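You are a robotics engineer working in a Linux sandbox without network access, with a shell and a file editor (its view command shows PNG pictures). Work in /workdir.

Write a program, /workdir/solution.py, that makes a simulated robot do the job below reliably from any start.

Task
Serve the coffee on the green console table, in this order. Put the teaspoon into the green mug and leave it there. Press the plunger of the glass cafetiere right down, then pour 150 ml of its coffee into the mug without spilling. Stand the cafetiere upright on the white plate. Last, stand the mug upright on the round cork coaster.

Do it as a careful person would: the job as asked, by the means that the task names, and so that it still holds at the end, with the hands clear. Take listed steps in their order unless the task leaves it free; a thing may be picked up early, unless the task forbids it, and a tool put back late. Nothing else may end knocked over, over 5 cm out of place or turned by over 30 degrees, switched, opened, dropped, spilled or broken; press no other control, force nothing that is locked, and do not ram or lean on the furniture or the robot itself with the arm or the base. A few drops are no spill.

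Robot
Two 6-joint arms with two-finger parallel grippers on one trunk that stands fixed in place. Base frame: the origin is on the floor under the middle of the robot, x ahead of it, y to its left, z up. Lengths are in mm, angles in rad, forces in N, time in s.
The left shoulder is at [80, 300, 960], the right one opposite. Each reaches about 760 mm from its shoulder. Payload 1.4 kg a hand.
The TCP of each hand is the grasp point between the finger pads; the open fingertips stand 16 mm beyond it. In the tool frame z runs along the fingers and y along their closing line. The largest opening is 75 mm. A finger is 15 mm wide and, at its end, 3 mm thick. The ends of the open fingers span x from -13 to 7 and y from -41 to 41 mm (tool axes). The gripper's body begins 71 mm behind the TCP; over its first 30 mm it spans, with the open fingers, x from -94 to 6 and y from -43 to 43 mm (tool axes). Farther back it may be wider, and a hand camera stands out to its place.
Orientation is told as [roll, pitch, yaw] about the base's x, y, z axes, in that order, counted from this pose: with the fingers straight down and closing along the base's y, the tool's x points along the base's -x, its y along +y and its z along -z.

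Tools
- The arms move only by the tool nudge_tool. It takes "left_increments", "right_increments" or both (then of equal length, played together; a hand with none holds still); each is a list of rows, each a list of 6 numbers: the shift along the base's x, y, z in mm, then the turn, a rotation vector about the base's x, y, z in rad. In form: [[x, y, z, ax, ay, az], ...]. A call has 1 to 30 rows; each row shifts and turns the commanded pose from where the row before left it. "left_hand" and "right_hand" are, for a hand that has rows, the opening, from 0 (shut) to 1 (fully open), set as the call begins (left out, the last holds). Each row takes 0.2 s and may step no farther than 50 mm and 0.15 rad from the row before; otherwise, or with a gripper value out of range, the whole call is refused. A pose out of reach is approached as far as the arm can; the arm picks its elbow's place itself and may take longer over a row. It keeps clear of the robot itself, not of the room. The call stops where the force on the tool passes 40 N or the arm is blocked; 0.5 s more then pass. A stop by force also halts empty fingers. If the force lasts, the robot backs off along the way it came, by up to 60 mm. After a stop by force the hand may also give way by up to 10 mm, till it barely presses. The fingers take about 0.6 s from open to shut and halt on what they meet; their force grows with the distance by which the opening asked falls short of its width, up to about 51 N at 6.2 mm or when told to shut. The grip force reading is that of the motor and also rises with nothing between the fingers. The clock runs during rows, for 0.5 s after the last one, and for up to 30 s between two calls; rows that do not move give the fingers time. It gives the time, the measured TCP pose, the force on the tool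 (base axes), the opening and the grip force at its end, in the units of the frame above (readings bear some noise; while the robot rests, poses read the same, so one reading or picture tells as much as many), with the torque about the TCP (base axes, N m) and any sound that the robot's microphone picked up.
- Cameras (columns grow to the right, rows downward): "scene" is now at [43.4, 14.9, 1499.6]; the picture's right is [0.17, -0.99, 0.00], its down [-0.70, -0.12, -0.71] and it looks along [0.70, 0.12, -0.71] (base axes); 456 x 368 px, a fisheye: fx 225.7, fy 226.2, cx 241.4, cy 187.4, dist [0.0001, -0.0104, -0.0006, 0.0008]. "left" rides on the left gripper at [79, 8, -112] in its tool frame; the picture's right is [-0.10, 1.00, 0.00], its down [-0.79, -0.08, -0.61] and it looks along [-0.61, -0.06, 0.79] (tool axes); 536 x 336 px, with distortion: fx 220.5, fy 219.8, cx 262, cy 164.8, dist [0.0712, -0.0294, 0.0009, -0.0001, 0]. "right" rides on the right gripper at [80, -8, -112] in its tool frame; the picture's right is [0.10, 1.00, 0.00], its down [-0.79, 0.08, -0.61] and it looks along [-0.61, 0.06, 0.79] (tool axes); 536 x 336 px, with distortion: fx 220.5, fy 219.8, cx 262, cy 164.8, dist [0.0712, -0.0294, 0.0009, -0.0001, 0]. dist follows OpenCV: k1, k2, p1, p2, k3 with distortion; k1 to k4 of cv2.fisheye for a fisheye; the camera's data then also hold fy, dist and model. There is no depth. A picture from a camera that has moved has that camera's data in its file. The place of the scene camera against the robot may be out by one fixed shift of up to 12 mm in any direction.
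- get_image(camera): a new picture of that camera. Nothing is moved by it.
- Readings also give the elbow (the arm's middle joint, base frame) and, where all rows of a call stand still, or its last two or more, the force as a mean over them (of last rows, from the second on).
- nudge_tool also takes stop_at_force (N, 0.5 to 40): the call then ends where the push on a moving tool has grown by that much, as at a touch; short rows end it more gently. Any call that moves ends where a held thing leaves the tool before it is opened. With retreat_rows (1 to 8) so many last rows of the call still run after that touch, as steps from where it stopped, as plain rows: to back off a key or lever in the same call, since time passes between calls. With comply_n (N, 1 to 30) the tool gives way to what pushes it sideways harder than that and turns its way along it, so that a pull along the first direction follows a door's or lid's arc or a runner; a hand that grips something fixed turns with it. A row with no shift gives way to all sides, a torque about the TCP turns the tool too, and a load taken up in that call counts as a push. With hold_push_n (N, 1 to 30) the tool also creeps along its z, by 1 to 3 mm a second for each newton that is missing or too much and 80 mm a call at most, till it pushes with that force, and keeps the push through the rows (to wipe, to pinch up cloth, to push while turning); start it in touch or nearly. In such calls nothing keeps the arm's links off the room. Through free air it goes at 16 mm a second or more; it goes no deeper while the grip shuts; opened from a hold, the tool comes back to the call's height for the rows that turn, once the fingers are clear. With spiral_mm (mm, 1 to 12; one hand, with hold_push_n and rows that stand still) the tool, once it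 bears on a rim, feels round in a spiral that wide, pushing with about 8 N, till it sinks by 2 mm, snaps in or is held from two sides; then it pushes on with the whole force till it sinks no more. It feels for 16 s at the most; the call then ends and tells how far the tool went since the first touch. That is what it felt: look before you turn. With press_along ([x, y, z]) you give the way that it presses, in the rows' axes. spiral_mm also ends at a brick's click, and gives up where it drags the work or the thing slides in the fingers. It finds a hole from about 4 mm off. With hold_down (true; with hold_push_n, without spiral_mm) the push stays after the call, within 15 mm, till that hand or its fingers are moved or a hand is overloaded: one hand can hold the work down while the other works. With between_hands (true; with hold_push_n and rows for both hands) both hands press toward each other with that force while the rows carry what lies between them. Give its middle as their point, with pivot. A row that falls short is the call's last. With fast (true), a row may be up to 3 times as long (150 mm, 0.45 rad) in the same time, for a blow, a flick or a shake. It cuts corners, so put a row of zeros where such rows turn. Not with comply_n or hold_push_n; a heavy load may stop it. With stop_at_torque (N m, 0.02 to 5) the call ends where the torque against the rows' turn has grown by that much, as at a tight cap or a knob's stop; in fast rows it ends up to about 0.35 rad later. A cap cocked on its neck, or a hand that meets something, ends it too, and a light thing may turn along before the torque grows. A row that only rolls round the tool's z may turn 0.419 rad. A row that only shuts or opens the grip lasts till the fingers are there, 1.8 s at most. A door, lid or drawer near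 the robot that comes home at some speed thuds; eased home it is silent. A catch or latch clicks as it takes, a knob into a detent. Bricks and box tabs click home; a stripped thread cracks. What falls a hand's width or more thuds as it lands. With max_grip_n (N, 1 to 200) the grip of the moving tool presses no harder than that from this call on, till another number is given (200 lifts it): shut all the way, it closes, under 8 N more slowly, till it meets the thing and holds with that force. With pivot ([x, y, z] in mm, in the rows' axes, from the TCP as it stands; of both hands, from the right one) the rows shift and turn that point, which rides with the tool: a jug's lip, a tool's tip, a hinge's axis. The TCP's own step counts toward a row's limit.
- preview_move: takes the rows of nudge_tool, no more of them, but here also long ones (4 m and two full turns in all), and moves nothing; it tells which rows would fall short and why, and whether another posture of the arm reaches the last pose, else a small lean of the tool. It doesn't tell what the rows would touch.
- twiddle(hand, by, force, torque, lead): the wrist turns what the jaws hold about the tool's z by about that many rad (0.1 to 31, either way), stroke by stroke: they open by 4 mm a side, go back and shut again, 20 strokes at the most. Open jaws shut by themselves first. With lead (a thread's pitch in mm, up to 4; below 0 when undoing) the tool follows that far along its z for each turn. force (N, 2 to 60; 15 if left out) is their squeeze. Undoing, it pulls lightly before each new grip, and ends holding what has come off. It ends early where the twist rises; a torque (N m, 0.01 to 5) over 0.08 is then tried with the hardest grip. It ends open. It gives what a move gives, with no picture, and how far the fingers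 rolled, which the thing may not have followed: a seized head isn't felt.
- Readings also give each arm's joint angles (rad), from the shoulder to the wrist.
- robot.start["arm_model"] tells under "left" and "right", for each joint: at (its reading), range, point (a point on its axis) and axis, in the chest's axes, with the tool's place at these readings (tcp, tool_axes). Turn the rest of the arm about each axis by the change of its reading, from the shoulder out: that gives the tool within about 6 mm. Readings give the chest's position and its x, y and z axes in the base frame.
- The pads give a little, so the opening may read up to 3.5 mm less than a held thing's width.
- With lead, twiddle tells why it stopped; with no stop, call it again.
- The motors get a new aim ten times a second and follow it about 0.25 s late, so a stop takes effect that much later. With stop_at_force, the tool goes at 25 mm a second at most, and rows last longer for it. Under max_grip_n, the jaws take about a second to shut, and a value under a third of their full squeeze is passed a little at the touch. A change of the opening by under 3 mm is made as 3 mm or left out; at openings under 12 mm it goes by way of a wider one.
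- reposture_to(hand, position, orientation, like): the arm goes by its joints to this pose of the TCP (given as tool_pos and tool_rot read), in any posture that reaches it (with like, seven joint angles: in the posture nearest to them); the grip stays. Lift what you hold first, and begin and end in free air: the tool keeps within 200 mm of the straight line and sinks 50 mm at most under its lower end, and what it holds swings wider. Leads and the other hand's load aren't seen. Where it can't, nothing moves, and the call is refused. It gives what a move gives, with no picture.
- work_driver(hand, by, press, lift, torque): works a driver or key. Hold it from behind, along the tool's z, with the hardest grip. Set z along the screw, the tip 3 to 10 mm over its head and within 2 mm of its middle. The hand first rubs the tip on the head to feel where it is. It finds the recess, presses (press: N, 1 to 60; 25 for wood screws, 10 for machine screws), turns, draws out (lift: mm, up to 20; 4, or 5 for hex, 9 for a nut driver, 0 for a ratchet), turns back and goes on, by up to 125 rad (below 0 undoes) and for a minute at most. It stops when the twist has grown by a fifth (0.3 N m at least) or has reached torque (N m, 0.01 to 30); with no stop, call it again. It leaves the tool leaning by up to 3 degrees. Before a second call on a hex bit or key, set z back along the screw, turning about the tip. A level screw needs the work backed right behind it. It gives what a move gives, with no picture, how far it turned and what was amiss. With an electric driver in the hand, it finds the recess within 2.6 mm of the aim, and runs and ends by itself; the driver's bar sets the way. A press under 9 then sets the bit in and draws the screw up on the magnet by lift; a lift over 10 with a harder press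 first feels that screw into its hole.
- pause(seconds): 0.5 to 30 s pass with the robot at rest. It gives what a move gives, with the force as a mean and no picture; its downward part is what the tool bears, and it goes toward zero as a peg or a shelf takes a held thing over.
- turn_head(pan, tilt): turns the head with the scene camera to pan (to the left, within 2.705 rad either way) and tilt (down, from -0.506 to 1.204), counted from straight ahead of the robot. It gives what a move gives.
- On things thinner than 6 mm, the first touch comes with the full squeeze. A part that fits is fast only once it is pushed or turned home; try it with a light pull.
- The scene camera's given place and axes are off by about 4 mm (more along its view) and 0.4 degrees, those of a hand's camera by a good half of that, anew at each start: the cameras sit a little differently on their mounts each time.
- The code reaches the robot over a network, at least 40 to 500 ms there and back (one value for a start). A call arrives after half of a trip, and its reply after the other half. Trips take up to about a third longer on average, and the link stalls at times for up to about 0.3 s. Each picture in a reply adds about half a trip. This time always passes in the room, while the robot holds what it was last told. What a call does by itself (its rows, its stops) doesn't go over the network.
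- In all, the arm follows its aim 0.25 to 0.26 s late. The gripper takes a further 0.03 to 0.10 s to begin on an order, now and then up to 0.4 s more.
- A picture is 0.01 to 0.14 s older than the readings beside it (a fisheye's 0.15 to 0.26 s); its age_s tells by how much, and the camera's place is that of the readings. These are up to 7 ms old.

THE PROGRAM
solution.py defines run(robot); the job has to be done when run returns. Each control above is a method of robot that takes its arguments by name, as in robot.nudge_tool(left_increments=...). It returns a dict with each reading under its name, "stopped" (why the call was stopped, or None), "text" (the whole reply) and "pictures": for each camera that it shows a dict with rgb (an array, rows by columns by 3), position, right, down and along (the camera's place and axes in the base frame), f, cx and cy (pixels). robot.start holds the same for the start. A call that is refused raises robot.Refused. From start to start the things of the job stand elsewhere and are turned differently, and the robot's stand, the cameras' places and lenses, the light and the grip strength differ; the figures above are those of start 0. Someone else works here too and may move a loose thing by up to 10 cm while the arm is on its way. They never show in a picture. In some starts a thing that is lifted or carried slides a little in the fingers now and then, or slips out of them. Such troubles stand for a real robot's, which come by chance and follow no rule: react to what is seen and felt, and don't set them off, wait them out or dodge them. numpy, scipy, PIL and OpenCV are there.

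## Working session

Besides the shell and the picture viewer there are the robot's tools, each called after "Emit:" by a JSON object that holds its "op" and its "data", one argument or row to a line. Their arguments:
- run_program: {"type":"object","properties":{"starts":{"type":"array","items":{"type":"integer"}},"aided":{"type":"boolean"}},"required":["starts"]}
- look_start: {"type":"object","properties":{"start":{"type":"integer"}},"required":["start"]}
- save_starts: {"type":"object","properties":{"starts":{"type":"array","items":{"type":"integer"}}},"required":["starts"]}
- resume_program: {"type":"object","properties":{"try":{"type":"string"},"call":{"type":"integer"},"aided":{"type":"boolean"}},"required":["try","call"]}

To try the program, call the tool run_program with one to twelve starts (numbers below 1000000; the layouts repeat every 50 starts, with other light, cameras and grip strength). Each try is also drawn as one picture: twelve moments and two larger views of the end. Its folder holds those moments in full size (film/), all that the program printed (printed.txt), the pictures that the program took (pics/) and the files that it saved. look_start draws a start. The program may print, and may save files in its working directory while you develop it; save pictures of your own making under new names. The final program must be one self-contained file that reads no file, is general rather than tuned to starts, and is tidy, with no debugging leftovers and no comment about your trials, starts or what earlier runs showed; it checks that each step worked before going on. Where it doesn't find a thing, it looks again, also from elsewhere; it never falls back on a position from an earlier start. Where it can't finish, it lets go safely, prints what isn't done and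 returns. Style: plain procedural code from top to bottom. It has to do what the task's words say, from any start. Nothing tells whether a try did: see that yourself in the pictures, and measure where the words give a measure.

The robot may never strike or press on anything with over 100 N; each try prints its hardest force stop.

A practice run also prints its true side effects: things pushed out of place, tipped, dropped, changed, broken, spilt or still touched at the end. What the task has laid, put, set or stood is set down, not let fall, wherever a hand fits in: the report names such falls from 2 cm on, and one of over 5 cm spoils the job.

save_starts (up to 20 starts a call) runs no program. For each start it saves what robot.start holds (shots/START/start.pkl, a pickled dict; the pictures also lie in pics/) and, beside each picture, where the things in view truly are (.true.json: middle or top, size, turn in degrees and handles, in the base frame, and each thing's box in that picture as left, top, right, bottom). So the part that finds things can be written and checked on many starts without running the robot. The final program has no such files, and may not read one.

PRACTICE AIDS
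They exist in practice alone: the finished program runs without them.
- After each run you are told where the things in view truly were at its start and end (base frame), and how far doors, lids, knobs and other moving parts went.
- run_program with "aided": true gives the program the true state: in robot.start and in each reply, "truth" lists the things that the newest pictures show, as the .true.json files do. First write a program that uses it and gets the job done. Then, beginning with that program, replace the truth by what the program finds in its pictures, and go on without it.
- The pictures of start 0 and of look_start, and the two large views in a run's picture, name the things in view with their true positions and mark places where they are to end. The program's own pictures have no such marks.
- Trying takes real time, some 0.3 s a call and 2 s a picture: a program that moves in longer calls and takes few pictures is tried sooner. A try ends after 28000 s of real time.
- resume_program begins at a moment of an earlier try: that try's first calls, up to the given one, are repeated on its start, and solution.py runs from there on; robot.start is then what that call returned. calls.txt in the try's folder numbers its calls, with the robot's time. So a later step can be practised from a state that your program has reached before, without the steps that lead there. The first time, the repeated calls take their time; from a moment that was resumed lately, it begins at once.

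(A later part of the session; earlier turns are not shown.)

```bash
cd /workdir; cat src/p4.py
```

```text
# ---------------------------------------------------------------- looking

CAMERAS = ("scene", "left", "right")
PLATE_FLOOR = 6.0


def take(s, camera):
    return make_view(s, camera, s.robot.get_image(camera=camera)["pictures"][camera])


def floor_at(s, spot):
    """The height of what a thing would stand on at a spot."""
    return TABLE + sum(top for name, radius, top in (("plate", 60, PLATE_FLOOR), ("coaster", 40, 6.0))
                       if name in s.known and length(spot[:2] - s.x[SLOT[name]][:2]) < radius)


def frame_at(s, spot, lift=0.0):
    return np.r_[spot[:2], floor_at(s, spot) + lift], spin(UP * spot[2])


def thing_pose(s, name):
    return place(s, name), spin(UP * yaw(s, name))


def locate(s, views, name):
    """Search the whole table for a thing. A coaster that shows nowhere clearly may be under the mug, where it was."""
    s.known.discard(name)
    covered = name == "coaster" and "mug" in s.known and length((place(s, "mug") - place(s, name))[:2]) < 60
    spot = search(s, views, name, (540, 0), (220, 540))
    if support(s, views, name, spot) > ENOUGH_SUPPORT[name] * (1.4 if covered else 1):
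        s.x[SLOT[name]], s.base[name] = spot, floor_at(s, spot) if name in BODY else TABLE
        forget(s, name)
    elif not covered:
        return
    s.known.add(name)


def has_gone(s, views, name, share):
    """Whether these views show a thing's place, but only this share of the contrast that it had there before."""
    found = np.hstack([contrasts(s, view, name, outline(s, name), s.x[None, SLOT[name]]) for view in views])[0]
    before = np.hstack([s.seen[view.name, name] for view in views])
    shown = np.isfinite(found + before)
    enough = before[shown].sum() > max(3.0, 0.2 * np.nansum(s.seen["scene", name]))
    return enough and found[shown].sum() < share * before[shown].sum()


def find_clutter(s, view):
    """The x of the table's front edge, and tall cylinders for whatever else stands where its bare wood ends at the back."""
    camera, xs, ys = camera_pose(view, s.x), np.arange(280, 921, 5.0), np.arange(-680, 680, 5.0)
    points = np.stack(np.broadcast_arrays(xs, ys[:, None], TABLE), -1)
    wood = sample(view, WOOD, project(view, camera, points))
    table, other = wood > 0.5, wood < 0.5
    for x, y, radius, top, _ in (part for name in s.known for part in cylinders(name, s.x[SLOT[name]], s.knob)):
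        local, eye = points - [x, y, 0], camera[0] - [x, y, 0]
        table |= length(local[..., :2]) < radius + 10
        other &= ~table & ~behind_cylinder(local, eye, radius + 10, top + 10)
    front, (right, left) = np.argmax(table.mean(0) > 0.4), np.flatnonzero(table.sum(1) > 30)[[0, -1]]
    other = grey_opening(other, (7, 7))
    other[:, :front + 8] = other[:right + 4] = other[left - 3:] = False
    foot = np.where(other.any(1), xs[np.argmax(other, 1)], xs[-1])
    foot = grey_opening(foot, 101).reshape(-1, 8).min(1)        # it goes on where the things hide it
    if len(s.clutter):
        foot = np.minimum(foot, s.clutter[:, 0] - 35)
    return xs[front], np.array([(x + 35, y, 35, TABLE + 240, 0) for x, y in zip(foot, ys[4::8])])


def at_rest(s, hand):
    return length(true_pose(s, hand)[0] - rest_pose(hand)[0]) < 40


def rest(s, hand):
    if not at_rest(s, hand):
        travel(s, hand, rest_pose(hand), gap=0)


def survey(s):
    """With both hands out of the way, find the things that have been handled, have gone or are not known yet."""
    wanted = [name for name in THINGS if name != "spoon" or s.lean is None]
    for pan in (0.0, 0.25, -0.25):
        for hand in SIDE:
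            if pan > 0:
                travel(s, hand, peering_pose(hand))
            else:
                rest(s, hand)
        if pan != s.pan:
            s.reading, s.pan = s.robot.turn_head(pan=pan, tilt=0.8), pan
        s.views = views = [take(s, camera) for camera in CAMERAS]
        s.known -= {name for name in s.known if name in s.handled or (pan == 0 and has_gone(s, views, name, 0.7))}
        s.handled, lost = set(), [name for name in wanted if name not in s.known]
        for name in lost:
            if name in ("mug", "plate", "coaster"):     # plain to see, so they can first set the cameras right
                locate(s, views[:1], name)
        cov = s.cov
        for view in views:
            refine(s, view, sorted(s.known))
        s.cov = cov                                     # the same pictures are used again, and count once
        for name in lost:
            if name in ("mug", "pot", "spoon") or name not in s.known:
                locate(s, views, name)
        for view in views + s.first_views:
            refine(s, view, sorted(s.known))
        s.first_views = []
        for view, name in product(views, s.known):
            s.seen[view.name, name] = contrasts(s, view, name, outline(s, name), s.x[None, SLOT[name]])[0]
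        if s.known.issuperset(wanted):
            s.front, s.clutter = find_clutter(s, views[0])
            break
    for hand in SIDE:
        rest(s, hand)
    return s.known.issuperset(THINGS[:4])


def undisturbed(s):
    """Whether the cameras that have not moved since the survey still show the things where they were."""
    views = [take(s, camera) for camera in CAMERAS if camera == "scene" or at_rest(s, camera)]
    return not any(has_gone(s, views, name, 0.4) for name in sorted(s.known))


def has_moved(s, name):
    """Whether a thing clearly shows better somewhere near its place than there; if so, that becomes its place."""
    views, old = [take(s, camera) for camera in CAMERAS], s.x[SLOT[name]].copy()
    new = search(s, views, name, old, (115, 115))
    before, now = scores(s, views, name, outline(s, name), np.array([old, new]))
    if length((new - old)[:2]) < 15 or now < before + 3 or support(s, views, name, new) < ENOUGH_SUPPORT[name]:
        return False
    s.x[SLOT[name]] = new
    forget(s, name)
    return True


def measure(s, view, name):
    """Set the estimate by a close picture of a thing. False if that does not show it where it was."""
    before = s.x, s.cov
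    for joints, strictness in ((0.4 * DEG, 1.0), (1.8 * DEG, 1.4)):
        doubt(s, view.name, [joints] * 6)
        doubt(s, name, [2.5, 2.5, 3 * DEG])
        refine(s, view, sorted(s.known))
        if support(s, [view], name, s.x[SLOT[name]]) > strictness * ENOUGH_SUPPORT[name]:
            return True
        s.x, s.cov = before
    s.handled.add(name)
    return False


def bare_table(s, middle, radius):
    """Whether the last survey showed bare wood round a place, as far as the things let it be seen."""
    camera = camera_pose(s.views[0], s.x)
    points = np.r_[middle[:2], TABLE] + np.vstack([r * radius * toward(np.arange(12) * np.pi / 6) for r in (0.5, 1.0)])
    wood = sample(s.views[0], WOOD, project(s.views[0], camera, points))
    return np.mean(np.nan_to_num(wood) + hidden_by_others(s, None, points, camera[0]) > 0.5) > 0.85


def ease(hand, poses, solids, gap, room=15.0, load=(0.0, UP), other=None):
    """1 if the arm takes all these poses with joint range and room to spare, falling to 0 where either runs out."""
    joints = [joints_for(hand, pose) for pose in poses]
    spare = min(joint_margin(q) for q in joints) / 0.2
    if spare > 0 and load[0]:
        spare = min(spare, 0.5 + min(joint_margin(q + sag(hand, q, *load)) for q in joints) / 0.1)
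    if spare <= 0:
        return spare
    other = RESTING_ARM[other_hand(hand)] if other is None else other
    return min(1.0, spare, min(clearance(hand, q, solids, other, gap) for q in joints) / room)


def close_in(s, hand, name, grip, standoffs, gap):
    """Come up to a grip (in the thing's frame), measuring the thing from each standoff (a shift of that grip)."""
    for i, shift in enumerate(standoffs):
        pose = compose(thing_pose(s, name), shifted(grip, shift))
        stopped = slide(s, hand, pose, 15) if i else travel(s, hand, pose, gap)
        if stopped or not undisturbed(s) or not measure(s, take(s, hand), name):
            return False
    return True


def let_go(s, hand, gap, retreat):
    """Open the fingers and draw the hand back by a shift in the tool's axes."""
    arm = s.arm[hand]
    s.handled |= {s.held} - {None}
    s.held, arm.balls = None, NO_BALLS
    follow(s, hand, [arm.goal if pose_error(s, hand) < 25 else true_pose(s, hand)], [0.0])
    set_fingers(s, hand, gap)
    slide(s, hand, shifted(arm.goal, arm.goal[1] @ retreat), 15)


# ---------------------------------------------------------------- looking into the mug

MUG_FLOOR, MUG_BORE = 8.0, 38.8


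def peeping_pose(s, best_sight, other=None):
    """A pose in which the left hand, rolled on its side, has its camera look into the mug along about this bearing."""
    mug, solids, view, best = place(s, "mug"), obstacles(s), s.views[1], (-np.inf, None)
    rim = mug + circle(50, 100, GREEN, 12)[:, :3]
    for sight, out, pitch, rise in product(np.arange(-70, 21, 10) * DEG, (125, 145, 170), np.arange(18, 43, 6) * DEG, (1.6, 1.3)):
        axes = aim(sight - 31 * DEG, pitch, -np.pi / 2)
        pose = mug - out * toward(sight) + (65 + rise * out) * UP - axes @ s.mount["left"][0], axes
        merit = 2 * min(pitch, 0.6) + rise - abs(sight - best_sight) - out / 100
        if merit + 3 > best[0] and np.isfinite(sample(view, LIGHT, project(view, compose(pose, view.mount), rim))).all():
            spare = ease("left", [pose], solids, 0, 30, other=other)
            if spare > 0.2 and merit + 3 * spare > best[0]:
                best = (merit + 3 * spare, pose)
    return best[1]


def mug_in_view(s, view):
    """The mug's origin as its rim shows in a close picture; None if that does not show."""
    shift, strength = find_part(s, view, "mug", rim_outline(48), thing_pose(s, "mug"), 4.0)
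    return place(s, "mug") + shift if strength > 0.27 else None


def light_in_mug(s, view, mug, points):
    """The brightness at points in or over the mug (from its origin); NaN where its wall hides them."""
    camera = camera_pose(view, s.x)
    eye = camera[0] - mug
    at_rim = points + (eye - points) * np.maximum(100 - points[..., 2:], 0) / (eye[2] - points[..., 2:])
    shows = (points[..., 2] > 100) | (length(at_rim[..., :2]) < 38)
    return np.where(shows, sample(view, LIGHT, project(view, camera, mug + points)), np.nan)


def spoon_lean(s, view, mug):
    """The bearing at which the spoon's stem, a pale or dark streak, rests on the rim; None if there is no such streak."""
    leans, skews = np.arange(-180, 180, 3) * DEG, np.arange(-60, 61, 12) * DEG
    top, foot = (38 * toward(leans) + 103 * UP)[:, None, None], (-26 * toward(leans[:, None] + skews) + 10 * UP)[:, :, None]
    points = foot + (top - foot) * np.linspace(0.5, 1.17, 24)[:, None]
    across = np.cross(unit(top - foot), unit(camera_pose(view, s.x)[0] - mug - points))
    light = np.stack([light_in_mug(s, view, mug, points + d * unit(across)) for d in (-7.5, -2, 0, 2, 7.5)])
    stem, beside = light[1:4].mean(0), light[[0, 4]]
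    streak = np.clip(np.maximum(stem - beside.max(0), beside.min(0) - stem), -0.1, 0.3) * length(across)
    score = np.nan_to_num(streak).mean(2).max(1)
    return leans[np.argmax(score)] if score.max() > 0.13 else None


def coffee_in_mug(s, view, mug):
    """The ml in the mug, by the height at which its far inner wall turns from dark to pale."""
    heights = np.arange(MUG_FLOOR - 4, 85, 0.5)
    spokes = toward(bearing(mug - camera_pose(view, s.x)[0]) + np.linspace(-45, 45, 31) * DEG)
    light = np.ma.masked_invalid(light_in_mug(s, view, mug, MUG_BORE * spokes + heights[:, None, None] * UP))
    rises, shade = light[12:] - light[:-12], np.ma.median(light, 1).filled(0)
    rise = np.ma.median(rises, 1).filled(0) * (rises.count(1) > 10)
    peak = np.argmax(rise * (shade[:-12] < shade[-1] - 0.6))
    if rise[peak] < 0.3:
        return 0.0
    near = np.maximum(rise - 0.7 * rise[peak], 0) * (np.abs(np.arange(len(rise)) - peak) < 10)
    return np.pi * MUG_BORE ** 2 * (near @ heights[6:-6] / near.sum() - MUG_FLOOR) / 1000


def peep(s, sight, other=None):
    """Look into the mug and note how full it is and how the spoon leans. Whether the mug shows."""
    pose = peeping_pose(s, sight, other)
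    if pose is None or travel(s, "left", pose, 0):
        return False
    view = take(s, "left")
    mug = mug_in_view(s, view) if measure(s, view, "mug") else None
    if mug is None:
        return False
    lean, s.poured = spoon_lean(s, view, mug), coffee_in_mug(s, view, mug)
    if lean is not None:
        s.lean = lean - yaw(s, "mug")
    return True


# ---------------------------------------------------------------- the spoon

SPOON_GAP, DIP_DEPTH = 26.0, 112.0
SPOON_TIP = np.array([22.0, 0.0, 9.0])


def spoon_grip(flip, slant, cant, at_end):
    """A pinch on the stem, or on its very end; unflipped, the bowl is on the side of the hand's camera."""
    axes = spin(EX * cant) @ spin(EY * slant) @ spin(EX * np.pi) @ spin(UP * np.pi * flip)
    along = -106 if at_end else min(-86 + (abs(cant) + 0.4 * abs(slant)) / DEG, -64)        # the stem arches up to the bowl
    pinch = along * EX + 5 * abs(np.sin(slant)) * UP
    return pinch - axes @ [1, 0, 16], axes


def spoon_standoff(grip):
    return 30 * grip[1][:, 0] - 35 * grip[1][:, 2] + 15 * UP


def pinch_ease(hand, frame, grip, solids):
    poses = [compose(frame, shifted(grip, shift)) for shift in (0 * UP, 25 * UP, spoon_standoff(grip))]
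    return ease(hand, poses, solids, SPOON_GAP)


def spoon_grips(slants, cants, at_end=False):
    """(cost, hand, grip) for pinches with these slants and cants in degrees; the plain one is the safest."""
    return [((slant / 40) ** 2 + (cant / 16) ** 2, hand, spoon_grip(flip, slant * DEG, cant * DEG, at_end))
            for hand, flip, slant, cant in product(SIDE, (0, 1), slants, cants)]


def spoon_picks(s):
    """The (cost, hand, grip) that can take the spoon, the handiest first."""
    solids, frame, found = obstacles(s, ["spoon"]), thing_pose(s, "spoon"), []
    for cost, hand, grip in spoon_grips(range(-40, 41, 10), range(-18, 19, 6)):
        spare = pinch_ease(hand, frame, grip, solids)
        if spare > 0.15:
            found.append((cost + 1 - spare, hand, grip))
    return by_cost(found)


def spoon_dip(s, hand, grip):
    """(cost, pose): the tool pose that stands the spoon in the mug, leaning away from the robot or to its left."""
    mug, balls, best = place(s, "mug"), hand_balls(SPOON_GAP), (np.inf, None)
    solids, rim = obstacles(s, ["mug", "spoon"]), np.array(cylinders("mug", s.x[SLOT["mug"]]))
    for lean, tilt, twirl in product(range(-60, 121, 15), (18, 11), range(0, 360, 15)):
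        axes = spin(UP * lean * DEG) @ spin(EY * (90 + tilt) * DEG) @ spin(EX * twirl * DEG)
        tcp, tool = compose((mug - 10 * toward(lean * DEG) + 12 * UP - axes @ SPOON_TIP, axes), grip)
        cost = ((lean - 15) / 70) ** 2 + (18 - tilt) / 14
        if cost > best[0] or joint_margin(joints_for(hand, (tcp, tool))) < 0:
            continue
        lift = max(0, 3 - room_around(np.c_[tcp + balls[:, :3] @ tool.T, balls[:, 3]], rim))
        pose, cost = (tcp + lift * UP, tool), cost + (lift / 8) ** 2
        if lift < 14 and cost < best[0]:
            spare = ease(hand, [pose, shifted(pose, DIP_DEPTH * UP)], solids, SPOON_GAP)
            if spare > 0.15 and cost + 2 * (1 - spare) < best[0]:
                best = (cost + 2 * (1 - spare), pose)
    return best


def best_pick(s, picks):
    """(cost, hand, grip) of the pick after which the spoon goes into the mug most easily."""
    best = (np.inf, None, None)
    for cost, hand, grip in picks:
        if cost < best[0]:
            best = by_cost([best, (cost + spoon_dip(s, hand, grip)[0], hand, grip)])[0]
    return best


def best_relay(s, picks):
    """(cost, hand, grip, frame): by which of these picks and where to lay the spoon, so that it is easy to take for the mug."""
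    solids, now, spots = obstacles(s, ["spoon"]), s.x[SLOT["spoon"]], []
    dips = by_cost((cost + spoon_dip(s, hand, grip)[0], hand, grip) for cost, hand, grip in spoon_grips((-20, 0, 20), [0]))
    for x, y, angle in product(range(390, 661, 30), range(-300, 401, 35), np.arange(-180, 180, 20) * DEG):
        frame = (np.array([x, y, TABLE]), spin(UP * angle))
        along, outlook = frame[0] + np.outer([10, -30, -70, -110], frame[1][:, 0]), 9.0      # where no grip will do
        if room_around(np.c_[along, [30] * 4], solids) > 0:
            for cost, hand, grip in dips:
                spare = pinch_ease(hand, frame, grip, solids) if cost < outlook else 0
                outlook = min(outlook, cost + 2 * (1 - spare)) if spare > 0.3 else outlook
            spots.append((length(frame[0][:2] - now[:2]) / 300 + abs(wrap(angle - now[2])) / 5 + outlook, frame, along))
    best = (np.inf, None, None, None)
    for cost, frame, along in by_cost(spots):
        if picks and cost + picks[0][0] < best[0] and all(bare_table(s, point - 20 * EX, 40) for point in along):
            for own, hand, grip in picks[:60]:
                if cost + own < best[0] and pinch_ease(hand, frame, grip, solids) > 0.3:
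                    best = (cost + own, hand, grip, frame)
    return best


def holds_spoon(s, hand):
    if finger_gap(s, hand) > 0.5:
        return True
    let_go(s, hand, SPOON_GAP, -40 * UP)
    return False


def pinch_spoon(s, hand, grip):
    """Pinch the stem with the fingertips on the table. Whether they have it."""
    if not close_in(s, hand, "spoon", grip, [spoon_standoff(grip)], SPOON_GAP):
        return False
    pose = compose(thing_pose(s, "spoon"), grip)
    slide(s, hand, shifted(pose, 16 * UP), 15)
    settle(s, hand)
    slide(s, hand, shifted(pose, -10 * UP), 5)
    set_fingers(s, hand, 0)
    s.known.discard("spoon")
    along = np.outer([-110, -50, -25, 0], EX) + 7 * UP
    s.held, s.arm[hand].balls = "spoon", np.c_[(along - grip[0]) @ grip[1], [8, 10, 10, 22]]
    return holds_spoon(s, hand)


def pick_spoon(s, hand, grip):
    """Pinch the stem and lift it a little. Whether the hand has it."""
    if not pinch_spoon(s, hand, grip):
        return False
    slide(s, hand, shifted(compose(thing_pose(s, "spoon"), grip), 25 * UP), 10)
    return holds_spoon(s, hand)


def draw_spoon(s):
    """Draw a spoon that lies too far off nearer along the table, by the end of its stem. False if no hand can."""
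    solids, frame, plans = obstacles(s, ["spoon"]), thing_pose(s, "spoon"), []
    shifts = [-far * frame[1][:, 0] for far in range(0, 141, 20)]
    shifts = list(takewhile(lambda shift: shift[0] <= 0 and bare_table(s, frame[0] + shift - 150 * frame[1][:, 0], 20), shifts))
    for cost, hand, grip in spoon_grips(range(-50, 51, 10), range(-12, 13, 6), True):
        eases = list(takewhile(lambda spare: spare > 0.15, (pinch_ease(hand, shifted(frame, shift), grip, solids) for shift in shifts)))
        if len(eases) > 1:
            plans.append((cost + 1 - min(eases) - 0.2 * len(eases), (hand, grip, shifts[len(eases) - 1])))
    if not plans:
        return False
    hand, grip, shift = cheapest(plans)[1]
    if pinch_spoon(s, hand, grip):
        pose = compose(thing_pose(s, "spoon"), grip)
        follow(s, hand, [shifted(pose, -2 * UP)] + line(pose, shifted(pose, shift), 10))
        let_go(s, hand, SPOON_GAP, -50 * UP)
    return True


def lay_spoon(s, hand, grip, frame):
    """Lay the spoon that the hand holds down in a frame or, if the way there is barred, back where it lay."""
    for pose in (compose(frame, grip), compose(thing_pose(s, "spoon"), grip)):
        stopped = travel(s, hand, shifted(pose, 30 * UP))
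        if not holds_spoon(s, hand):
            return
        if not stopped:
            slide(s, hand, shifted(pose, -3 * UP), 8)
            break
    let_go(s, hand, SPOON_GAP, -50 * UP)


def dip_spoon(s, hand, grip):
    """Stand the spoon that the hand holds in the mug; if the hand cannot get there, lay the spoon down again."""
    for _ in range(3):
        pose = spoon_dip(s, hand, grip)[1]
        if pose is None:
            break
        stopped = travel(s, hand, shifted(pose, DIP_DEPTH * UP))
        if not holds_spoon(s, hand):
            return
        if not (has_moved(s, "mug") or stopped):
            slide(s, hand, pose, 12)
            settle(s, hand, 4)
            let_go(s, hand, SPOON_GAP, 15 * pose[1][2] - 70 * UP)
            return
    lay_spoon(s, hand, grip, best_relay(s, [(0.0, hand, grip)])[3] or thing_pose(s, "spoon"))


def spoon_into_mug(s):
    """One attempt at standing the spoon in the mug, or at laying it or moving the mug so that the next attempt can."""
    if "spoon" in s.known:
        picks = spoon_picks(s)
        if not (picks and picks[0][0] < 1.2 + s.detours) and draw_spoon(s):
            return False
        cost, hand, grip = best_pick(s, picks)
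        relay = best_relay(s, picks) if cost > 3.5 else (np.inf,)
        if relay[0] + 1.0 + s.detours < min(cost, 10.0):
            if pick_spoon(s, *relay[1:3]):
                s.detours += 1
                lay_spoon(s, *relay[1:])
            return False
        if cost > 5.0 + 3 * s.detours:
            s.detours, stem = s.detours + 1, place(s, "spoon") - 70 * toward(yaw(s, "spoon"))
            move_mug(s, best_mug_move(s, [(stem[0] - back, stem[1], 70, TABLE + 100, 0) for back in (0, 70)]))
            return False
        if not pick_spoon(s, hand, grip):
            return False
        dip_spoon(s, hand, grip)
        rest(s, "right")
    return any(peep(s, sight) and s.lean is not None for sight in (-20 * DEG, -60 * DEG))
```

```bash
cd /workdir; cat src/p5.py src/p6.py
```

```text
# ---------------------------------------------------------------- the plunger

KNOB_GAP = 52.0
KNOB_RETREAT = np.array([0.0, 0.0, -70.0])
POT_GAP = 41.0
POT_GRIP = (np.array([95.0, 11.0, 72.0]), aim(90 * DEG, 18 * DEG))      # from the side, one finger inside the handle
POT_STANDOFFS = [np.array([0.0, -95.0, 20.0]), np.array([0.0, -45.0, 4.0])]
POT_LOAD = (8.7, (np.array([3.0, 0.0, 75.0]) - POT_GRIP[0]) @ POT_GRIP[1])


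def knob_pose(s, height, heading, pitch):
    """The tool on the knob. Fingers that point upward to reach it come level as it sinks toward the lid."""
    return place(s, "pot") + (height + 2) * UP, aim(heading, max(pitch, (2 - 0.2 * (height - KNOB_DOWN)) * DEG))


def knob_ease(s, hand, heading, pitch, pot_yaw):
    """How easily the hand comes up to the knob this way and takes it down, with the cafetiere turned so."""
    middle = place(s, "pot")[:2]
    solids = np.vstack([obstacles(s, ["pot"]), cylinders("pot", np.r_[middle, pot_yaw])[3:], [*middle, 50, TABLE + 182, 0]])
    poses = [knob_pose(s, height, heading, pitch) for height in np.unique(np.linspace(s.knob, KNOB_DOWN, 3))]
    return ease(hand, poses + [shifted(poses[0], poses[0][1] @ KNOB_RETREAT)], solids, KNOB_GAP)


def knob_ways(s):
    """For each hand and pitch, a run of headings from which it might take the knob."""
    for hand, pitch in product(SIDE, np.array([16, 8, 24, 0, -10, -22]) * DEG):
        if pitch >= 0 or s.knob > KNOB_DOWN:
            yield hand, pitch, bearing(place(s, "pot") - shoulder(hand)) + np.arange(-70, 71, 10) * DEG


def knob_height(s, views):
    heights = np.arange(KNOB_DOWN - 4, KNOB_UP + 5, 2.0)
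    return heights[np.argmax([scores(s, views, "pot", knob_outline(h), s.x[None, SLOT["pot"]])[0] for h in heights])]


def take_knob(s, hand, heading, pitch):
    grip = compose(inverse(thing_pose(s, "pot")), knob_pose(s, s.knob, heading, pitch))
    if not close_in(s, hand, "pot", grip, [grip[1] @ KNOB_RETREAT], KNOB_GAP):
        return False
    slide(s, hand, knob_pose(s, s.knob, heading, pitch), 15)
    settle(s, hand)
    if 17 < set_fingers(s, hand, 0) < 30:
        return True
    s.handled.add("pot")
    let_go(s, hand, KNOB_GAP, KNOB_RETREAT)
    return False


def push_home(s, hand, heading, pitch):
    """Take the knob down, pushing harder step by step till it sinks no more. Gives how far it went."""
    arm, top = s.arm[hand], true_pose(s, hand)[0][2]
    poses = [knob_pose(s, height, heading, pitch) for height in np.linspace(s.knob, KNOB_DOWN, 21)[1:]]
    arm.centre, bottom = np.zeros(3), poses[-1]
    follow(s, hand, poses, -np.minimum(np.arange(len(poses)) + 1.0, 3.0))
    for push in np.arange(5.0, 24.0, 2.0):
        height = true_pose(s, hand)[0][2]
        stopped = follow(s, hand, [bottom] * 5, [0.5 - push] + [-push] * 4)
        now = true_pose(s, hand)[0][2]
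        if stopped or (height - now < 1.5 and now < bottom[0][2] + 8):
            break
    sunk = top - true_pose(s, hand)[0][2]
    follow(s, hand, [bottom] * 2, [arm.weight / 2, 0.0])
    return sunk


def press_plunger(s):
    """One attempt at pressing the plunger right down."""
    plans = [(knob_ease(s, hand, heading, pitch, yaw(s, "pot")) - 0.2 * abs(heading - headings.mean()), hand, heading, pitch)
             for hand, pitch, headings in knob_ways(s) for heading in headings]
    _, hand, heading, pitch = max(plans, key=lambda plan: plan[0])
    if not take_knob(s, hand, heading, pitch):
        return False
    s.knob = max(KNOB_DOWN, s.knob - push_home(s, hand, heading, pitch))
    let_go(s, hand, KNOB_GAP, KNOB_RETREAT)
    s.knob = knob_height(s, [take(s, hand)])
    if s.knob < KNOB_DOWN + 6:
        s.knob = KNOB_DOWN
    s.handled.add("pot")
    return s.knob == KNOB_DOWN


def pot_grip_ease(s, pot_yaw, spots=None):
    """How easily the right hand could take the cafetiere by its handle and lift it, were it turned so."""
    frame, solids = (place(s, "pot"), spin(UP * pot_yaw)), obstacles(s, ["pot"], spots)
    poses = [compose(frame, shifted(POT_GRIP, shift)) for shift in POT_STANDOFFS + [0 * UP]]
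    spare = min(ease("right", poses, solids, POT_GAP, 10), ease("right", [shifted(poses[-1], 25 * UP)], solids, 12, 10, POT_LOAD))
    return spare


def best_twist(s, spots=None):
    """(cost, angle): by how much the cafetiere should be turned on the spot so that its handle can be taken."""
    now, middle, solids, best = yaw(s, "pot"), place(s, "pot"), obstacles(s, ["pot"], spots), (np.inf, 0.0)
    spare = pot_grip_ease(s, now, spots)
    if spare > 0.5 and abs(wrap(now + 90 * DEG)) < 60 * DEG:
        return 1 - spare, 0.0

    def handle_room(angle):
        handle = np.array(cylinders("pot", np.r_[middle[:2], angle])[3:])
        return room_around(np.c_[handle[:, :2], handle[:, 4] + handle[:, 2] + middle[2] - TABLE, handle[:, 2]], solids)

    for goal, sense in product(np.arange(-140, -39, 10) * DEG, (1, -1)):
        angle, spare = sense * ((sense * (goal - now)) % (2 * np.pi)), pot_grip_ease(s, goal, spots)
        cost = 0.5 + abs(angle) / 4 + 2 * (1 - spare) + (goal + 95 * DEG) ** 2
        if spare > 0.1 and cost < best[0]:
            rooms = [handle_room(a) for a in now + np.linspace(0, angle, 2 + int(abs(angle) / 0.15))]
            if min(rooms) > min(6, rooms[0] - 2):
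                best = (cost, angle)
    return best


def twist_pot(s, angle):
    """Turn the cafetiere on the spot by its pressed knob, in one stroke toward this angle."""
    best = (-np.inf, None)
    for hand, pitch, headings in knob_ways(s):
        headings = headings[::int(np.sign(angle))]
        for i, first in enumerate(headings[:-1]):
            spare = 1.0
            for heading in headings[i:i + 9]:
                stroke = np.clip(heading - first, -abs(angle), abs(angle))
                spare = min(spare, knob_ease(s, hand, first + stroke, pitch, yaw(s, "pot") + stroke))
                if spare < 0.3:
                    break
                merit = abs(stroke) + 0.4 * spare - 0.1 * abs(first + stroke / 2 - headings.mean())
                if merit > best[0] and stroke:
                    best = (merit, (hand, pitch, first, stroke))
                if abs(stroke) >= abs(angle):
                    break
    if best[1] is None or not take_knob(s, best[1][0], best[1][2], best[1][1]):
        return False
    hand, pitch, first, stroke = best[1]
    slide(s, hand, knob_pose(s, KNOB_DOWN - 2, first + stroke, pitch), turn=0.07)
    s.x[SLOT["pot"]][2] += stroke
    let_go(s, hand, KNOB_GAP, KNOB_RETREAT)
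    s.handled.add("pot")
    return True


# ---------------------------------------------------------------- carrying

MUG_GAP = 36.0
MUG_RETREAT = np.array([-15.0, 0.0, -65.0])
LETTING_GO = {"mug": (MUG_GAP, MUG_RETREAT), "pot": (POT_GAP, POT_STANDOFFS[0] @ POT_GRIP[1])}
HELD_GAP = {"mug": (2.0, 12.0), "pot": (7.0, 17.0)}
DROOP = {"mug": 0.5, "pot": 0.045}      # how far a thing tips in the fingers, in rad per N m
LIFT = {"mug": 20.0, "pot": 26.0, "coaster": 22.0, "plate": 42.0}       # to carry a thing, or to bring it over one


def hold(s, hand, name, grip, load):
    """Note that a hand has gripped a thing, whose load (weight and centre) will tip it a little in the fingers."""
    arm, torque = s.arm[hand], load[0] * np.cross(UP, grip[1] @ load[1]) / 1000
    s.held, arm.home, arm.planned, (arm.load, arm.centre) = name, s.x[SLOT[name]].copy(), grip, load
    arm.grip = grip[0], spin(-DROOP[name] * torque) @ grip[1]


def still_holds(s, hand):
    return HELD_GAP[s.held][0] < finger_gap(s, hand) < HELD_GAP[s.held][1]


def held_frame(s, hand):
    return compose(true_pose(s, hand), inverse(s.arm[hand].grip))


def check_grip(s, hand):
    """See by the hand's camera how the held thing has turned or slid in the fingers, and allow for that at its foot."""
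    arm, view, tcp = s.arm[hand], take(s, hand), true_pose(s, hand)[0]
    arm.grip = arm.planned[0], arm.grip[1]
    camera, (origin, axes) = camera_pose(view, s.x), held_frame(s, hand)

    def layout(step):
        turn = spin(6 * DEG * step[3:])
        return camera, [(tcp + 4.0 * step[:3] + turn @ (origin - tcp), turn @ axes)]

    step = fit(s, view, {s.held: outline(s, s.held)}, layout, 6)[0]
    arm.grip = shifted(arm.grip, np.clip((origin - layout(step)[1][0][0]) @ axes, -25, 25))


def haul(s, hand, frames):
    """Lead the held thing through frames, taking up its weight first. False if the arm did not follow or has lost it."""
    if not still_holds(s, hand):
        return False
    arm, weights = s.arm[hand], None
    poses = [compose(frame, arm.grip) for frame in frames]
    if not arm.weight:
        poses = [between_poses(arm.goal, poses[0], share) for share in (0.1, 0.25, 0.45, 0.7)] + poses
        weights = arm.load * np.minimum(np.arange(1, len(poses) + 1) / 4, 1)
    stopped = follow(s, hand, poses, weights)
    origin, axes = held_frame(s, hand)
    s.x[SLOT[s.held]], s.base[s.held] = np.r_[origin[:2], bearing(axes[:, 1]) - np.pi / 2], origin[2]
    return not stopped and pose_error(s, hand) < 45 and still_holds(s, hand)


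def low_way(s, hand, start, end, lift):
    """The frames of the roomiest way to take the held thing from spot to spot, just above the table; None if none is clear."""
    solids, other, best = obstacles(s, [s.held]), balls_now(s, other_hand(hand)), (-22.0, None)
    end = np.r_[end[:2], start[2] + wrap(end[2] - start[2])]
    aside = np.cross(UP, unit((end - start) * [1, 1, 0]))
    for offset, share in product((0, 40, -40, 80, -80, 120, -120, 170, -170), (0.5, 0.2, 0.8)):
        via = start + share * (end - start) + offset * aside
        if offset and not bare_table(s, via, 35):
            continue
        spots = resample(np.array([start, via, end]) * [1, 1, 150], 15) / [1, 1, 150]
        frames = [(np.r_[spot[:2], TABLE + lift], spin(UP * spot[2])) for spot in spots]
        rooms = np.array([min(room_beside(s.held, spot, lift - 10, solids),
                              room_around(other - [0, 0, lift, 0], np.array(cylinders(s.held, spot, s.knob))),
                              25 * ease(hand, [compose(frame, s.arm[hand].grip)], solids, 12, 25, other=other))
                          for spot, frame in zip(spots, frames)])
        room = np.min(rooms - np.minimum(20, np.minimum(rooms[0], rooms[-1])))
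        if room > best[0]:
            best = (room, frames)
        if room > -2:
            break
    return best[1]


def carry(s, hand, start, end, lift, first=()):
    """Take the held thing, after any first frames, from one spot to just above another. Whether it got there."""
    way = low_way(s, hand, start, end, lift)
    frames = list(first) + (way or [])
    if not (frames and haul(s, hand, frames) and way):
        return False
    settle(s, hand, 3)
    return still_holds(s, hand)


def set_down(s, hand, spot):
    """Lower the held thing onto the spot below it and let that take its weight over."""
    check_grip(s, hand)
    arm, frame = s.arm[hand], frame_at(s, spot)
    low, standing = compose(frame, arm.grip), compose(frame, (arm.grip[0], arm.planned[1]))
    above = shifted(low, max(8.0, arm.goal[0][2] - low[0][2] - 10) * UP)
    down, shares = line(arm.goal, above, 7) + line(above, low, 7), np.array([0.2, 0.4, 0.6, 0.8, 1.0, 1.0])
    poses = down + [between_poses(low, standing, share) for share in shares]
    follow(s, hand, poses, [arm.weight] * len(down) + list(arm.weight * (1 - shares)))
    s.x[SLOT[s.held]], s.base[s.held], arm.weight = spot, frame[0][2], 0.0


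def release(s, hand):
    """Let go of the held thing. If it is still in the air, stand it down first: here, or else where it came from."""
    arm, name = s.arm[hand], s.held
    if arm.weight and still_holds(s, hand):
        here = s.x[SLOT[name]].copy()
        if room_beside(name, here, 20 * (floor_at(s, here) > TABLE), obstacles(s, [name])) < 0:
            carry(s, hand, here, arm.home, LIFT["plate"])
        set_down(s, hand, s.x[SLOT[name]].copy())
    let_go(s, hand, *LETTING_GO[name])


def stand_on(s, hand, name, plan, start, first=()):
    """After any first frames, take the held thing from a spot to the plate or the coaster and stand it there."""
    for _ in range(3):
        spot = plan()
        if spot is None:
            spot, name = start, None
        if not carry(s, hand, start, spot, LIFT[name or s.held], first):
            break
        if not (name and has_moved(s, name)):
            set_down(s, hand, spot)
            break
        start, first = spot, ()
    release(s, hand)


# ---------------------------------------------------------------- moving the mug

def sticking_out(s):
    """The bearings of the mug's handle and of the spoon's stem, in the mug's frame."""
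    return np.array([0.0, s.lean or 0.0])


def mug_grips(s):
    """(cost, grip) for the pinches on the mug's rim with which the left hand can take it."""
    frame, solids, found = thing_pose(s, "mug"), obstacles(s, ["mug"]), []
    natural = bearing(frame[0] - shoulder("left")) - yaw(s, "mug")
    for offset, side, pitch in product(np.arange(-60, 61, 15) * DEG, (1, -1), np.array([48, 35, 60, 24]) * DEG):
        where = natural + offset + side * np.pi / 2
        grip = 40.5 * toward(where) + 92 * UP, aim(natural + offset, pitch)
        behind = wrap(sticking_out(s) - where) * side       # the fingers come in from this side
        crowded = np.max(ramp(np.abs(behind - 10 * DEG), 75 * DEG, 45 * DEG))
        poses = [compose(frame, shifted(grip, shift)) for shift in (0 * UP, grip[1] @ MUG_RETREAT)]
        spare = ease("left", poses, solids, MUG_GAP)
        if spare > 0.15 and crowded < 1:
            found.append((2 * crowded + 1 - spare + (offset / 2) ** 2 + abs(pitch - 48 * DEG), grip))
    return by_cost(found)


def mug_move_ease(s, grip, spot):
    """How easily the left hand could stand the mug at a spot with this grip."""
    frame, solids = frame_at(s, spot), obstacles(s, ["mug", "coaster"])
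    poses = [compose(frame, shifted(grip, shift)) for shift in (0 * UP, grip[1] @ MUG_RETREAT)]
    return min(ease("left", poses, solids, MUG_GAP), room_beside("mug", spot, 0, solids) / 15)


def lift_mug(s, grip):
    """Take the mug by its rim and lift it a little. Whether the left hand has it."""
    if not close_in(s, "left", "mug", grip, [grip[1] @ MUG_RETREAT + 15 * UP], MUG_GAP):
        return False
    origin, axes = frame = thing_pose(s, "mug")
    slide(s, "left", compose(frame, shifted(grip, -25 * grip[1][:, 2])), 15)
    settle(s, "left", 3.5)
    slide(s, "left", compose(frame, grip), 9)
    set_fingers(s, "left", 0)
    hold(s, "left", "mug", grip, (3.4 + 0.0098 * s.poured, (np.array([3.0, 0.0, 45.0]) - grip[0]) @ grip[1]))
    if haul(s, "left", [(np.r_[origin[:2], TABLE + LIFT["mug"]], axes)]):
        settle(s, "left", 5, 1)
        return True
    release(s, "left")
    return False


def best_mug_move(s, keep_off=()):
    """(cost, grip, spot) for standing the mug where it can be filled and lets the cafetiere be taken."""
    now, grips, solids, spots = s.x[SLOT["mug"]], mug_grips(s)[:16], np.vstack([obstacles(s, ["mug"]), *keep_off]), []
    for x, y in product(range(400, 626, 25), range(-88, 361, 28)):
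        if bare_table(s, np.array([x, y]), 62):
            for turn in np.arange(-90, 91, 30) * DEG:
                spot = np.array([x, y, now[2] + turn])
                room = room_beside("mug", spot, 0, solids)
                if room > 15 and length(spot - now) > 20:
                    spots.append((min(best_pour(s, spot)[0], 9.0) + length(spot[:2] - now[:2]) / 200 + 0.2 * abs(turn)
                                  + ramp(room, 45, 15), spot))
    best = (np.inf, None, None)
    for cost, spot in by_cost(spots)[:120]:
        if cost < best[0] - 0.5:
            cost_of_move, grip = cheapest((own + 4 * (1 - mug_move_ease(s, grip, spot)), grip) for own, grip in grips)
            if cost_of_move < 4 and cost + cost_of_move < best[0]:
                total = cost + cost_of_move + best_twist(s, {"mug": spot})[0]
                best = (total, grip, spot) if total < best[0] else best
    return best


def move_mug(s, move):
    _, grip, spot = move
    if grip and lift_mug(s, grip):
        if carry(s, "left", s.x[SLOT["mug"]], spot, LIFT["mug"]):
            set_down(s, "left", spot)
        release(s, "left")


def coaster_spot(s, grip):
    """(cost, spot) for standing the mug on the coaster with this grip."""
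    spots = {turn: np.r_[place(s, "coaster")[:2], yaw(s, "mug") + turn] for turn in np.arange(-90, 91, 15) * DEG}
    eases = {turn: mug_move_ease(s, grip, spot) for turn, spot in spots.items()}
    return cheapest((4 * (1 - eases[turn]) + 0.1 * abs(turn), spots[turn]) for turn in spots if eases[turn] > -0.2)


def mug_onto_coaster(s):
    """One attempt at standing the mug on the coaster, unless it stands there."""
    if length(place(s, "coaster")[:2] - place(s, "mug")[:2]) < 14:
        return True
    grip = cheapest((cost + coaster_spot(s, grip)[0], grip) for cost, grip in mug_grips(s))[1]
    if grip is None:
        move_mug(s, best_mug_move(s))
    elif lift_mug(s, grip):
        stand_on(s, "left", "coaster", lambda: coaster_spot(s, grip)[1], s.x[SLOT["mug"]].copy())
    return False


# ---------------------------------------------------------------- pouring

LIP = np.array([-46.0, 0.0, 167.0])
WANTED_ML, ENOUGH_ML, RUN_ON_ML = 150.0, 140.0, 4.0
FIRST_TILT, LAST_TILT = 45 * DEG, 92 * DEG


def pouring_frame(mug, side, tilt):
    """The cafetiere's frame when it is tilted so far toward the mug from this side (the bearing of its handle)."""
    axes = spin(UP * side) @ spin(-EY * tilt)
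    out, height = 20 + 57 * ramp(tilt, FIRST_TILT, 0), max(LIFT["pot"] + 167 * np.cos(tilt), 112 + 45 * np.cos(tilt))
    return mug + out * toward(side) + height * UP - axes @ LIP, axes


def give(hand, pose, load):
    """By how many mm the command must lead a pose to bear a load."""
    q = joints_for(hand, pose)
    return length(tool_pose(hand, q + sag(hand, q, *load))[0] - pose[0])


def best_pour(s, spot):
    """(cost, side) of the best way to pour into the mug, were it standing at this spot."""
    mug, best = np.r_[spot[:2], TABLE], (np.inf, None)
    solids = obstacles(s, ["pot", "mug"])
    for side in np.arange(-125, -64, 10) * DEG:
        frames = [pouring_frame(mug, side, tilt) for tilt in (0, FIRST_TILT, 88 * DEG)]
        poses = [compose(frame, POT_GRIP) for frame in frames]
        crowded = np.max(ramp(np.abs(wrap(spot[2] + sticking_out(s) - side)), 85 * DEG, 50 * DEG))
        cost = 2 * crowded + (side + 95 * DEG) ** 2 + 3 * ramp(give("right", poses[1], POT_LOAD), 58, 74)
        if crowded < 1 and cost < best[0]:
            spare = ease("right", poses, solids, 12, 20, POT_LOAD)
            spare = min(spare, room_beside("pot", np.r_[frames[0][0][:2], side], 10, solids) / 15)
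            if spare > 0.2:
                best = min(best, (cost + 2 * (1 - spare), side))
    return best


def place_mug(s):
    """See to it that the mug stands where it can be filled and lets the cafetiere be taken. True if it did before."""
    cost_of_staying = best_pour(s, s.x[SLOT["mug"]])[0] + best_twist(s)[0]
    if cost_of_staying < 2.5:
        return True
    move = best_mug_move(s)
    if move[0] + 0.5 >= cost_of_staying:
        return cost_of_staying < np.inf
    move_mug(s, move)
    return False


def face_handle(s):
    """Turn the cafetiere till the right hand can take its handle. True if it could before."""
    cost, angle = best_twist(s)
    if angle:
        twist_pot(s, angle)
    return cost < np.inf and not angle


def take_pot(s):
    """Grip the cafetiere's handle. Whether the right hand has it."""
    if not close_in(s, "right", "pot", POT_GRIP, POT_STANDOFFS, POT_GAP):
        return False
    settle(s, "right")
    slide(s, "right", compose(thing_pose(s, "pot"), POT_GRIP), 9)
    settle(s, "right", 4, 1)
    set_fingers(s, "right", 0)
    hold(s, "right", "pot", POT_GRIP, (POT_LOAD[0] - 0.0098 * s.poured, POT_LOAD[1]))
    return still_holds(s, "right")


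def tilting(s, side, start, end):
    """The cafetiere's frames from one tilt (left out) to another, over the mug."""
    tilts = np.linspace(start, end, max(4, int(abs(end - start) / (4.5 * DEG))) + 1)[1:]
    return [pouring_frame(place(s, "mug"), side, tilt) for tilt in tilts]


def pouring_spot(s, side):
    return np.r_[pouring_frame(place(s, "mug"), side, 0)[0][:2], side]


def way_to_mug(s):
    """(side, frames): how to bring the held cafetiere to the mug and tilt it till it almost pours; None if that is barred."""
    side = best_pour(s, s.x[SLOT["mug"]])[1]
    way = side and low_way(s, "right", s.x[SLOT["pot"]], pouring_spot(s, side), LIFT["pot"])
    return way and (side, way + tilting(s, side, 0, FIRST_TILT))


def pouring_balls(s, side, way):
    """Balls that cover the right arm and the cafetiere on their way to the mug and all through the pour."""
    balls = []
    for frame in (way + tilting(s, side, FIRST_TILT, LAST_TILT))[::3]:
        balls += [arm_balls("right", joints_for("right", compose(frame, POT_GRIP)), 12),
                  np.c_[frame[0] + np.outer([150, KNOB_DOWN], frame[1][:, 2]), [62, 14]]]
    return np.vstack(balls)


def watch_pour(s):
    """Note how full the mug is and how the cafetiere has slid in the fingers. False if either does not show."""
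    arm, view = s.arm["right"], take(s, "left")
    mug, frame = mug_in_view(s, view), held_frame(s, "right")
    if mug is None:
        return False
    poured = coffee_in_mug(s, view, mug)
    arm.weight, s.poured = arm.weight - 0.0098 * (poured - s.poured), poured
    slid, strength = find_part(s, view, "knob", knob_outline(KNOB_DOWN, 16), shifted(frame, mug - place(s, "mug")), 10.0)
    if strength > 0.3 and length(slid) > 6:
        arm.grip = shifted(arm.grip, -0.5 * slid @ frame[1])
    return strength > 0.25


def pour_on(s, side, tilt):
    """Tilt the cafetiere on from this tilt, in ever smaller steps, till the mug has its coffee. Gives the last tilt."""
    before = [s.poured] * 2
    while tilt < LAST_TILT and (watch_pour(s) or watch_pour(s)):
        missing, gain = WANTED_ML - RUN_ON_ML - s.poured, max(0.0, (s.poured - before[-2]) / 2)
        before.append(s.poured)
        if missing < 0.5 + 0.3 * gain:
            break
        if pose_error(s, "right") > 9:
            learn_trim(s, "right")
        start, tilt = tilt, tilt + np.clip((missing - gain) / 60, 0.12, 1.3) * DEG
        if not haul(s, "right", tilting(s, side, start, tilt)):
            break
    return tilt


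def fill_mug(s, side):
    """Pour, hold back and read the level once it is calm; top up if that is short. Gives the last tilt."""
    tilt = FIRST_TILT
    for _ in range(3):
        tilt = pour_on(s, side, tilt)
        back = max(FIRST_TILT, tilt - 14 * DEG)
        haul(s, "right", tilting(s, side, tilt, back))
        s.reading = s.robot.pause(seconds=2.5)
        if not watch_pour(s) or s.poured > ENOUGH_ML + 2 or tilt >= LAST_TILT:
            return back
        tilt -= 0.5 * DEG
        haul(s, "right", tilting(s, side, back, tilt - 4 * DEG) + tilting(s, side, tilt - 4 * DEG, tilt))
    return tilt


def plate_spot(s):
    """The spot on the plate at which the right arm holds the cafetiere most easily; None if it cannot get there."""
    solids, plans = obstacles(s, ["pot"]), []
    for angle in np.arange(-160, -39, 10) * DEG:
        spot = np.r_[place(s, "plate")[:2], angle]
        poses = [compose(frame_at(s, spot, lift), shifted(POT_GRIP, shift))
                 for lift, shift in ((30, 0 * UP), (0, 0 * UP), (0, POT_STANDOFFS[0]))]
        spare = min(ease("right", poses[:1], solids, 12, 10, POT_LOAD), ease("right", poses, solids, POT_GAP, 10))
        if spare > -0.5:
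            plans.append((give("right", poses[0], POT_LOAD) / 30 - 2 * spare, spot))
    return cheapest(plans)[1]


def pour_coffee(s):
    """One attempt at the pour or at what it needs first; the cafetiere goes on to the plate in the same grip."""
    if not (place_mug(s) and face_handle(s)):
        return False
    plan = take_pot(s) and way_to_mug(s)
    plan = plan and peep(s, -20 * DEG, pouring_balls(s, *plan)) and way_to_mug(s)
    if plan and haul(s, "right", plan[1]):
        side = plan[0]
        settle(s, "right", 4, 2)
        back = tilting(s, side, fill_mug(s, side), 0)
        rises = np.linspace(0, LIFT["plate"] - LIFT["pot"], len(back))
        stand_on(s, "right", "plate", lambda: plate_spot(s) if s.poured > ENOUGH_ML else None, pouring_spot(s, side),
                 [shifted(frame, rise * UP) for frame, rise in zip(back, rises)])
    elif s.held:
        release(s, "right")
    return s.poured > ENOUGH_ML


def pot_onto_plate(s):
    """One attempt at standing the cafetiere on the plate, unless it stands there."""
    if length(place(s, "plate")[:2] - place(s, "pot")[:2]) < 20:
        return True
    if face_handle(s) and take_pot(s):
        stand_on(s, "right", "plate", lambda: plate_spot(s), s.x[SLOT["pot"]].copy())
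    elif s.held:
        release(s, "right")
    return False
```

```bash
cd /workdir; cat lg.sh; grep -n "take_pot" runs/031_start111/log.txt | head; ./lg.sh 031_start111 | awk '/take_pot/{f=1} f' | head -50; cat runs/031_start111/calls.txt | sed -n 100,110p | cut -c1-400
```

```text
#!/bin/bash
# lg.sh RUN_START [from_t to_t] : condensed log
awk -v a=${2:-0} -v b=${3:-99999} '$1+0>=a && $1+0<=b' runs/$1/log.txt | grep -v -E "refine|locate|undisturbed$|undisturbed True|measure _|measure True|close_in True| set_fingers (left|right)" | sed -E 's/ +/ /g; s/\. / /g; s/\[ /[/g; s/\.\]/]/g; s/, /,/g; s/ \]/]/g' | cut -c1-${W:-170}
234: 204.7   take_pot
261: 233.1   -> take_pot True
 204.7 take_pot
 204.7 close_in right pot <[95 11 72] h90 p18 r0> _ 41.00
 204.7 travel right <[483 -93 1004] h-40 p18 r0> 41.00
 222.4  r 36 <[483 -93 1004] h-40 p18 r-0> err [0.4 -2 -1.3] [0.1 -0.2 0.2] lag 5 F [-1.8,-4.2,0.7] gap 40.6 0.1 w0.0 
 222.4 pic 35 scene
 222.4 pic 36 left
 222.4 pic 37 right
 225.6  r 4 <[527 -130 988] h-37 p18 r0> err [-1 -1.6 -5.5] [-0.5 0.4 -0.2] lag 6 F [3.2,4.0,0.4] gap 40.6 0.0 w0.0 
 225.6 pic 38 scene
 225.6 pic 39 left
 225.6 pic 40 right
 228.3  r 1 <[527 -130 988] h-37 p18 r0> err [-0.5 -0.9 -2] [-0.1 0.3 0.2] lag 10 F [-0.4,-0.5,-2.6] gap 40.6 0.1 w0.0 
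 230.2  r 6 <[564 -157 984] h-37 p18 r-0> err [-0.7 -2.6 6.2] [-0 -0.3 -0.3] lag 7 F [-3.3,-1.6,1.0] gap 40.3 0.0 w0.0 
 231.2  r 1 <[564 -157 984] h-37 p18 r-0> err [-0.7 -0.3 5.4] [0.2 -0.9 -0.5] lag 14 F [-4.2,-1.6,2.4] gap 40.3 0.0 w0.0 
 233.1 -> set_fingers 11.90
 233.1 -> take_pot True
 233.1 peep -0.35 _
 233.1 travel left <[457 120 1180] h-51 p42 r-90> 0
 239.6  l 26 <[457 120 1180] h-51 p42 r-90> err [0.1 -0.8 4.4] [-0.2 -0.9 -0.1] lag 5 F [0.1,1.3,-1.3] gap 0.0 41.9 w0.0 
 239.6 pic 41 left
 239.6 part mug [0 1 0.3] 0.61
 239.6 LEAN None
 239.6 ML 0 tilt 1.2
 239.6 -> peep True
 247.2  r 29 <[494 -104 1089] h-18 p13 r-44> err [6.7 -11 51.6] [20.7 -12.5 -0.5] lag 0 F [0.1,-0.1,0.0] gap 0.0 42.0 w8.7 stopped in row 27 (right hand): the held thing 
 247.2 release right
 247.2 let_go right 41.00 [10.3 -0 -96.5]
 248.2  r 1 <[500 -115 1140] h-14 p7 r-21> err [-0 -0 -0] [-0 -0 -0.1] lag 0 F [0.3,-0.2,0.1] gap 0.0 41.4 w0.0 
 249.7 -> set_fingers 41.50
 251.8  r 7 <[405 -95 1142] h-14 p7 r-21> err [-0.2 -0.4 -0.8] [-0.2 0.1 -0.1] lag 3 F [3.4,3.1,1.7] gap 41.5 0.0 w0.0 
 251.8 -> pour_coffee False
 251.8 travel left <[310 410 1100] h-25 p38 r0> gap=0
 257.9  l 26 <[310 410 1100] h-25 p38 r-0> err [-4.8 -1.3 2.2] [-0.1 0.6 -0.9] lag 4 F [2.6,1.4,3.1] gap 0.0 41.5 w0.0 
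 257.9 travel right <[310 -410 1100] h25 p38 r-0> gap=0
 265.8  r 32 <[310 -410 1100] h25 p38 r0> err [1.3 -0.9 -0.5] [-0 0.1 -0.3] lag 2 F [0.1,3.3,-4.1] gap 0.0 29.6 w0.0 
 265.8 pic 42 scene
 265.8 pic 43 left
 265.8 pic 44 right
 265.8 AT coaster [453.2 299.5 -4.1] mug [498.7 82.7 12.8] plate [503 -336.6 1.4] pot [322.5 -541.2 55] knob 209.0 lean 63 ml 0
 265.8 SNAP 6 calls 115
 265.8 pour_coffee
 265.8 place_mug
 265.8 move_mug (10.47,<[-40 -4 92] h-84 p48 r-0>,[475 108 0.2])
 265.8 lift_mug <[-40 -4 92] h-84 p48 r-0>
 265.8 close_in left mug <[-40 -4 92] h-84 p48 r-0> _ 36.00
 265.8 travel left <[450 100 1077] h-71 p48 r-0> 36.00
 292.2  l 26 <[450 100 1077] h-71 p48 r-0> err [-2.6 -1.5 6] [-0.1 -0.3 -0.5] lag 8 F [-6.8,2.7,-5.4] gap 36.0 0.1 w0.0 
 292.2 pic 45 scene
 292.2 pic 46 right
 292.2 pic 47 left
100 228.3 s nudge_tool
101 230.2 s nudge_tool
102 231.2 s nudge_tool
103 233.1 s nudge_tool
104 239.6 s nudge_tool
105 239.8 s get_image
106 247.2 s nudge_tool
107 248.2 s nudge_tool
108 249.7 s nudge_tool
109 251.8 s nudge_tool
110 257.9 s nudge_tool
```

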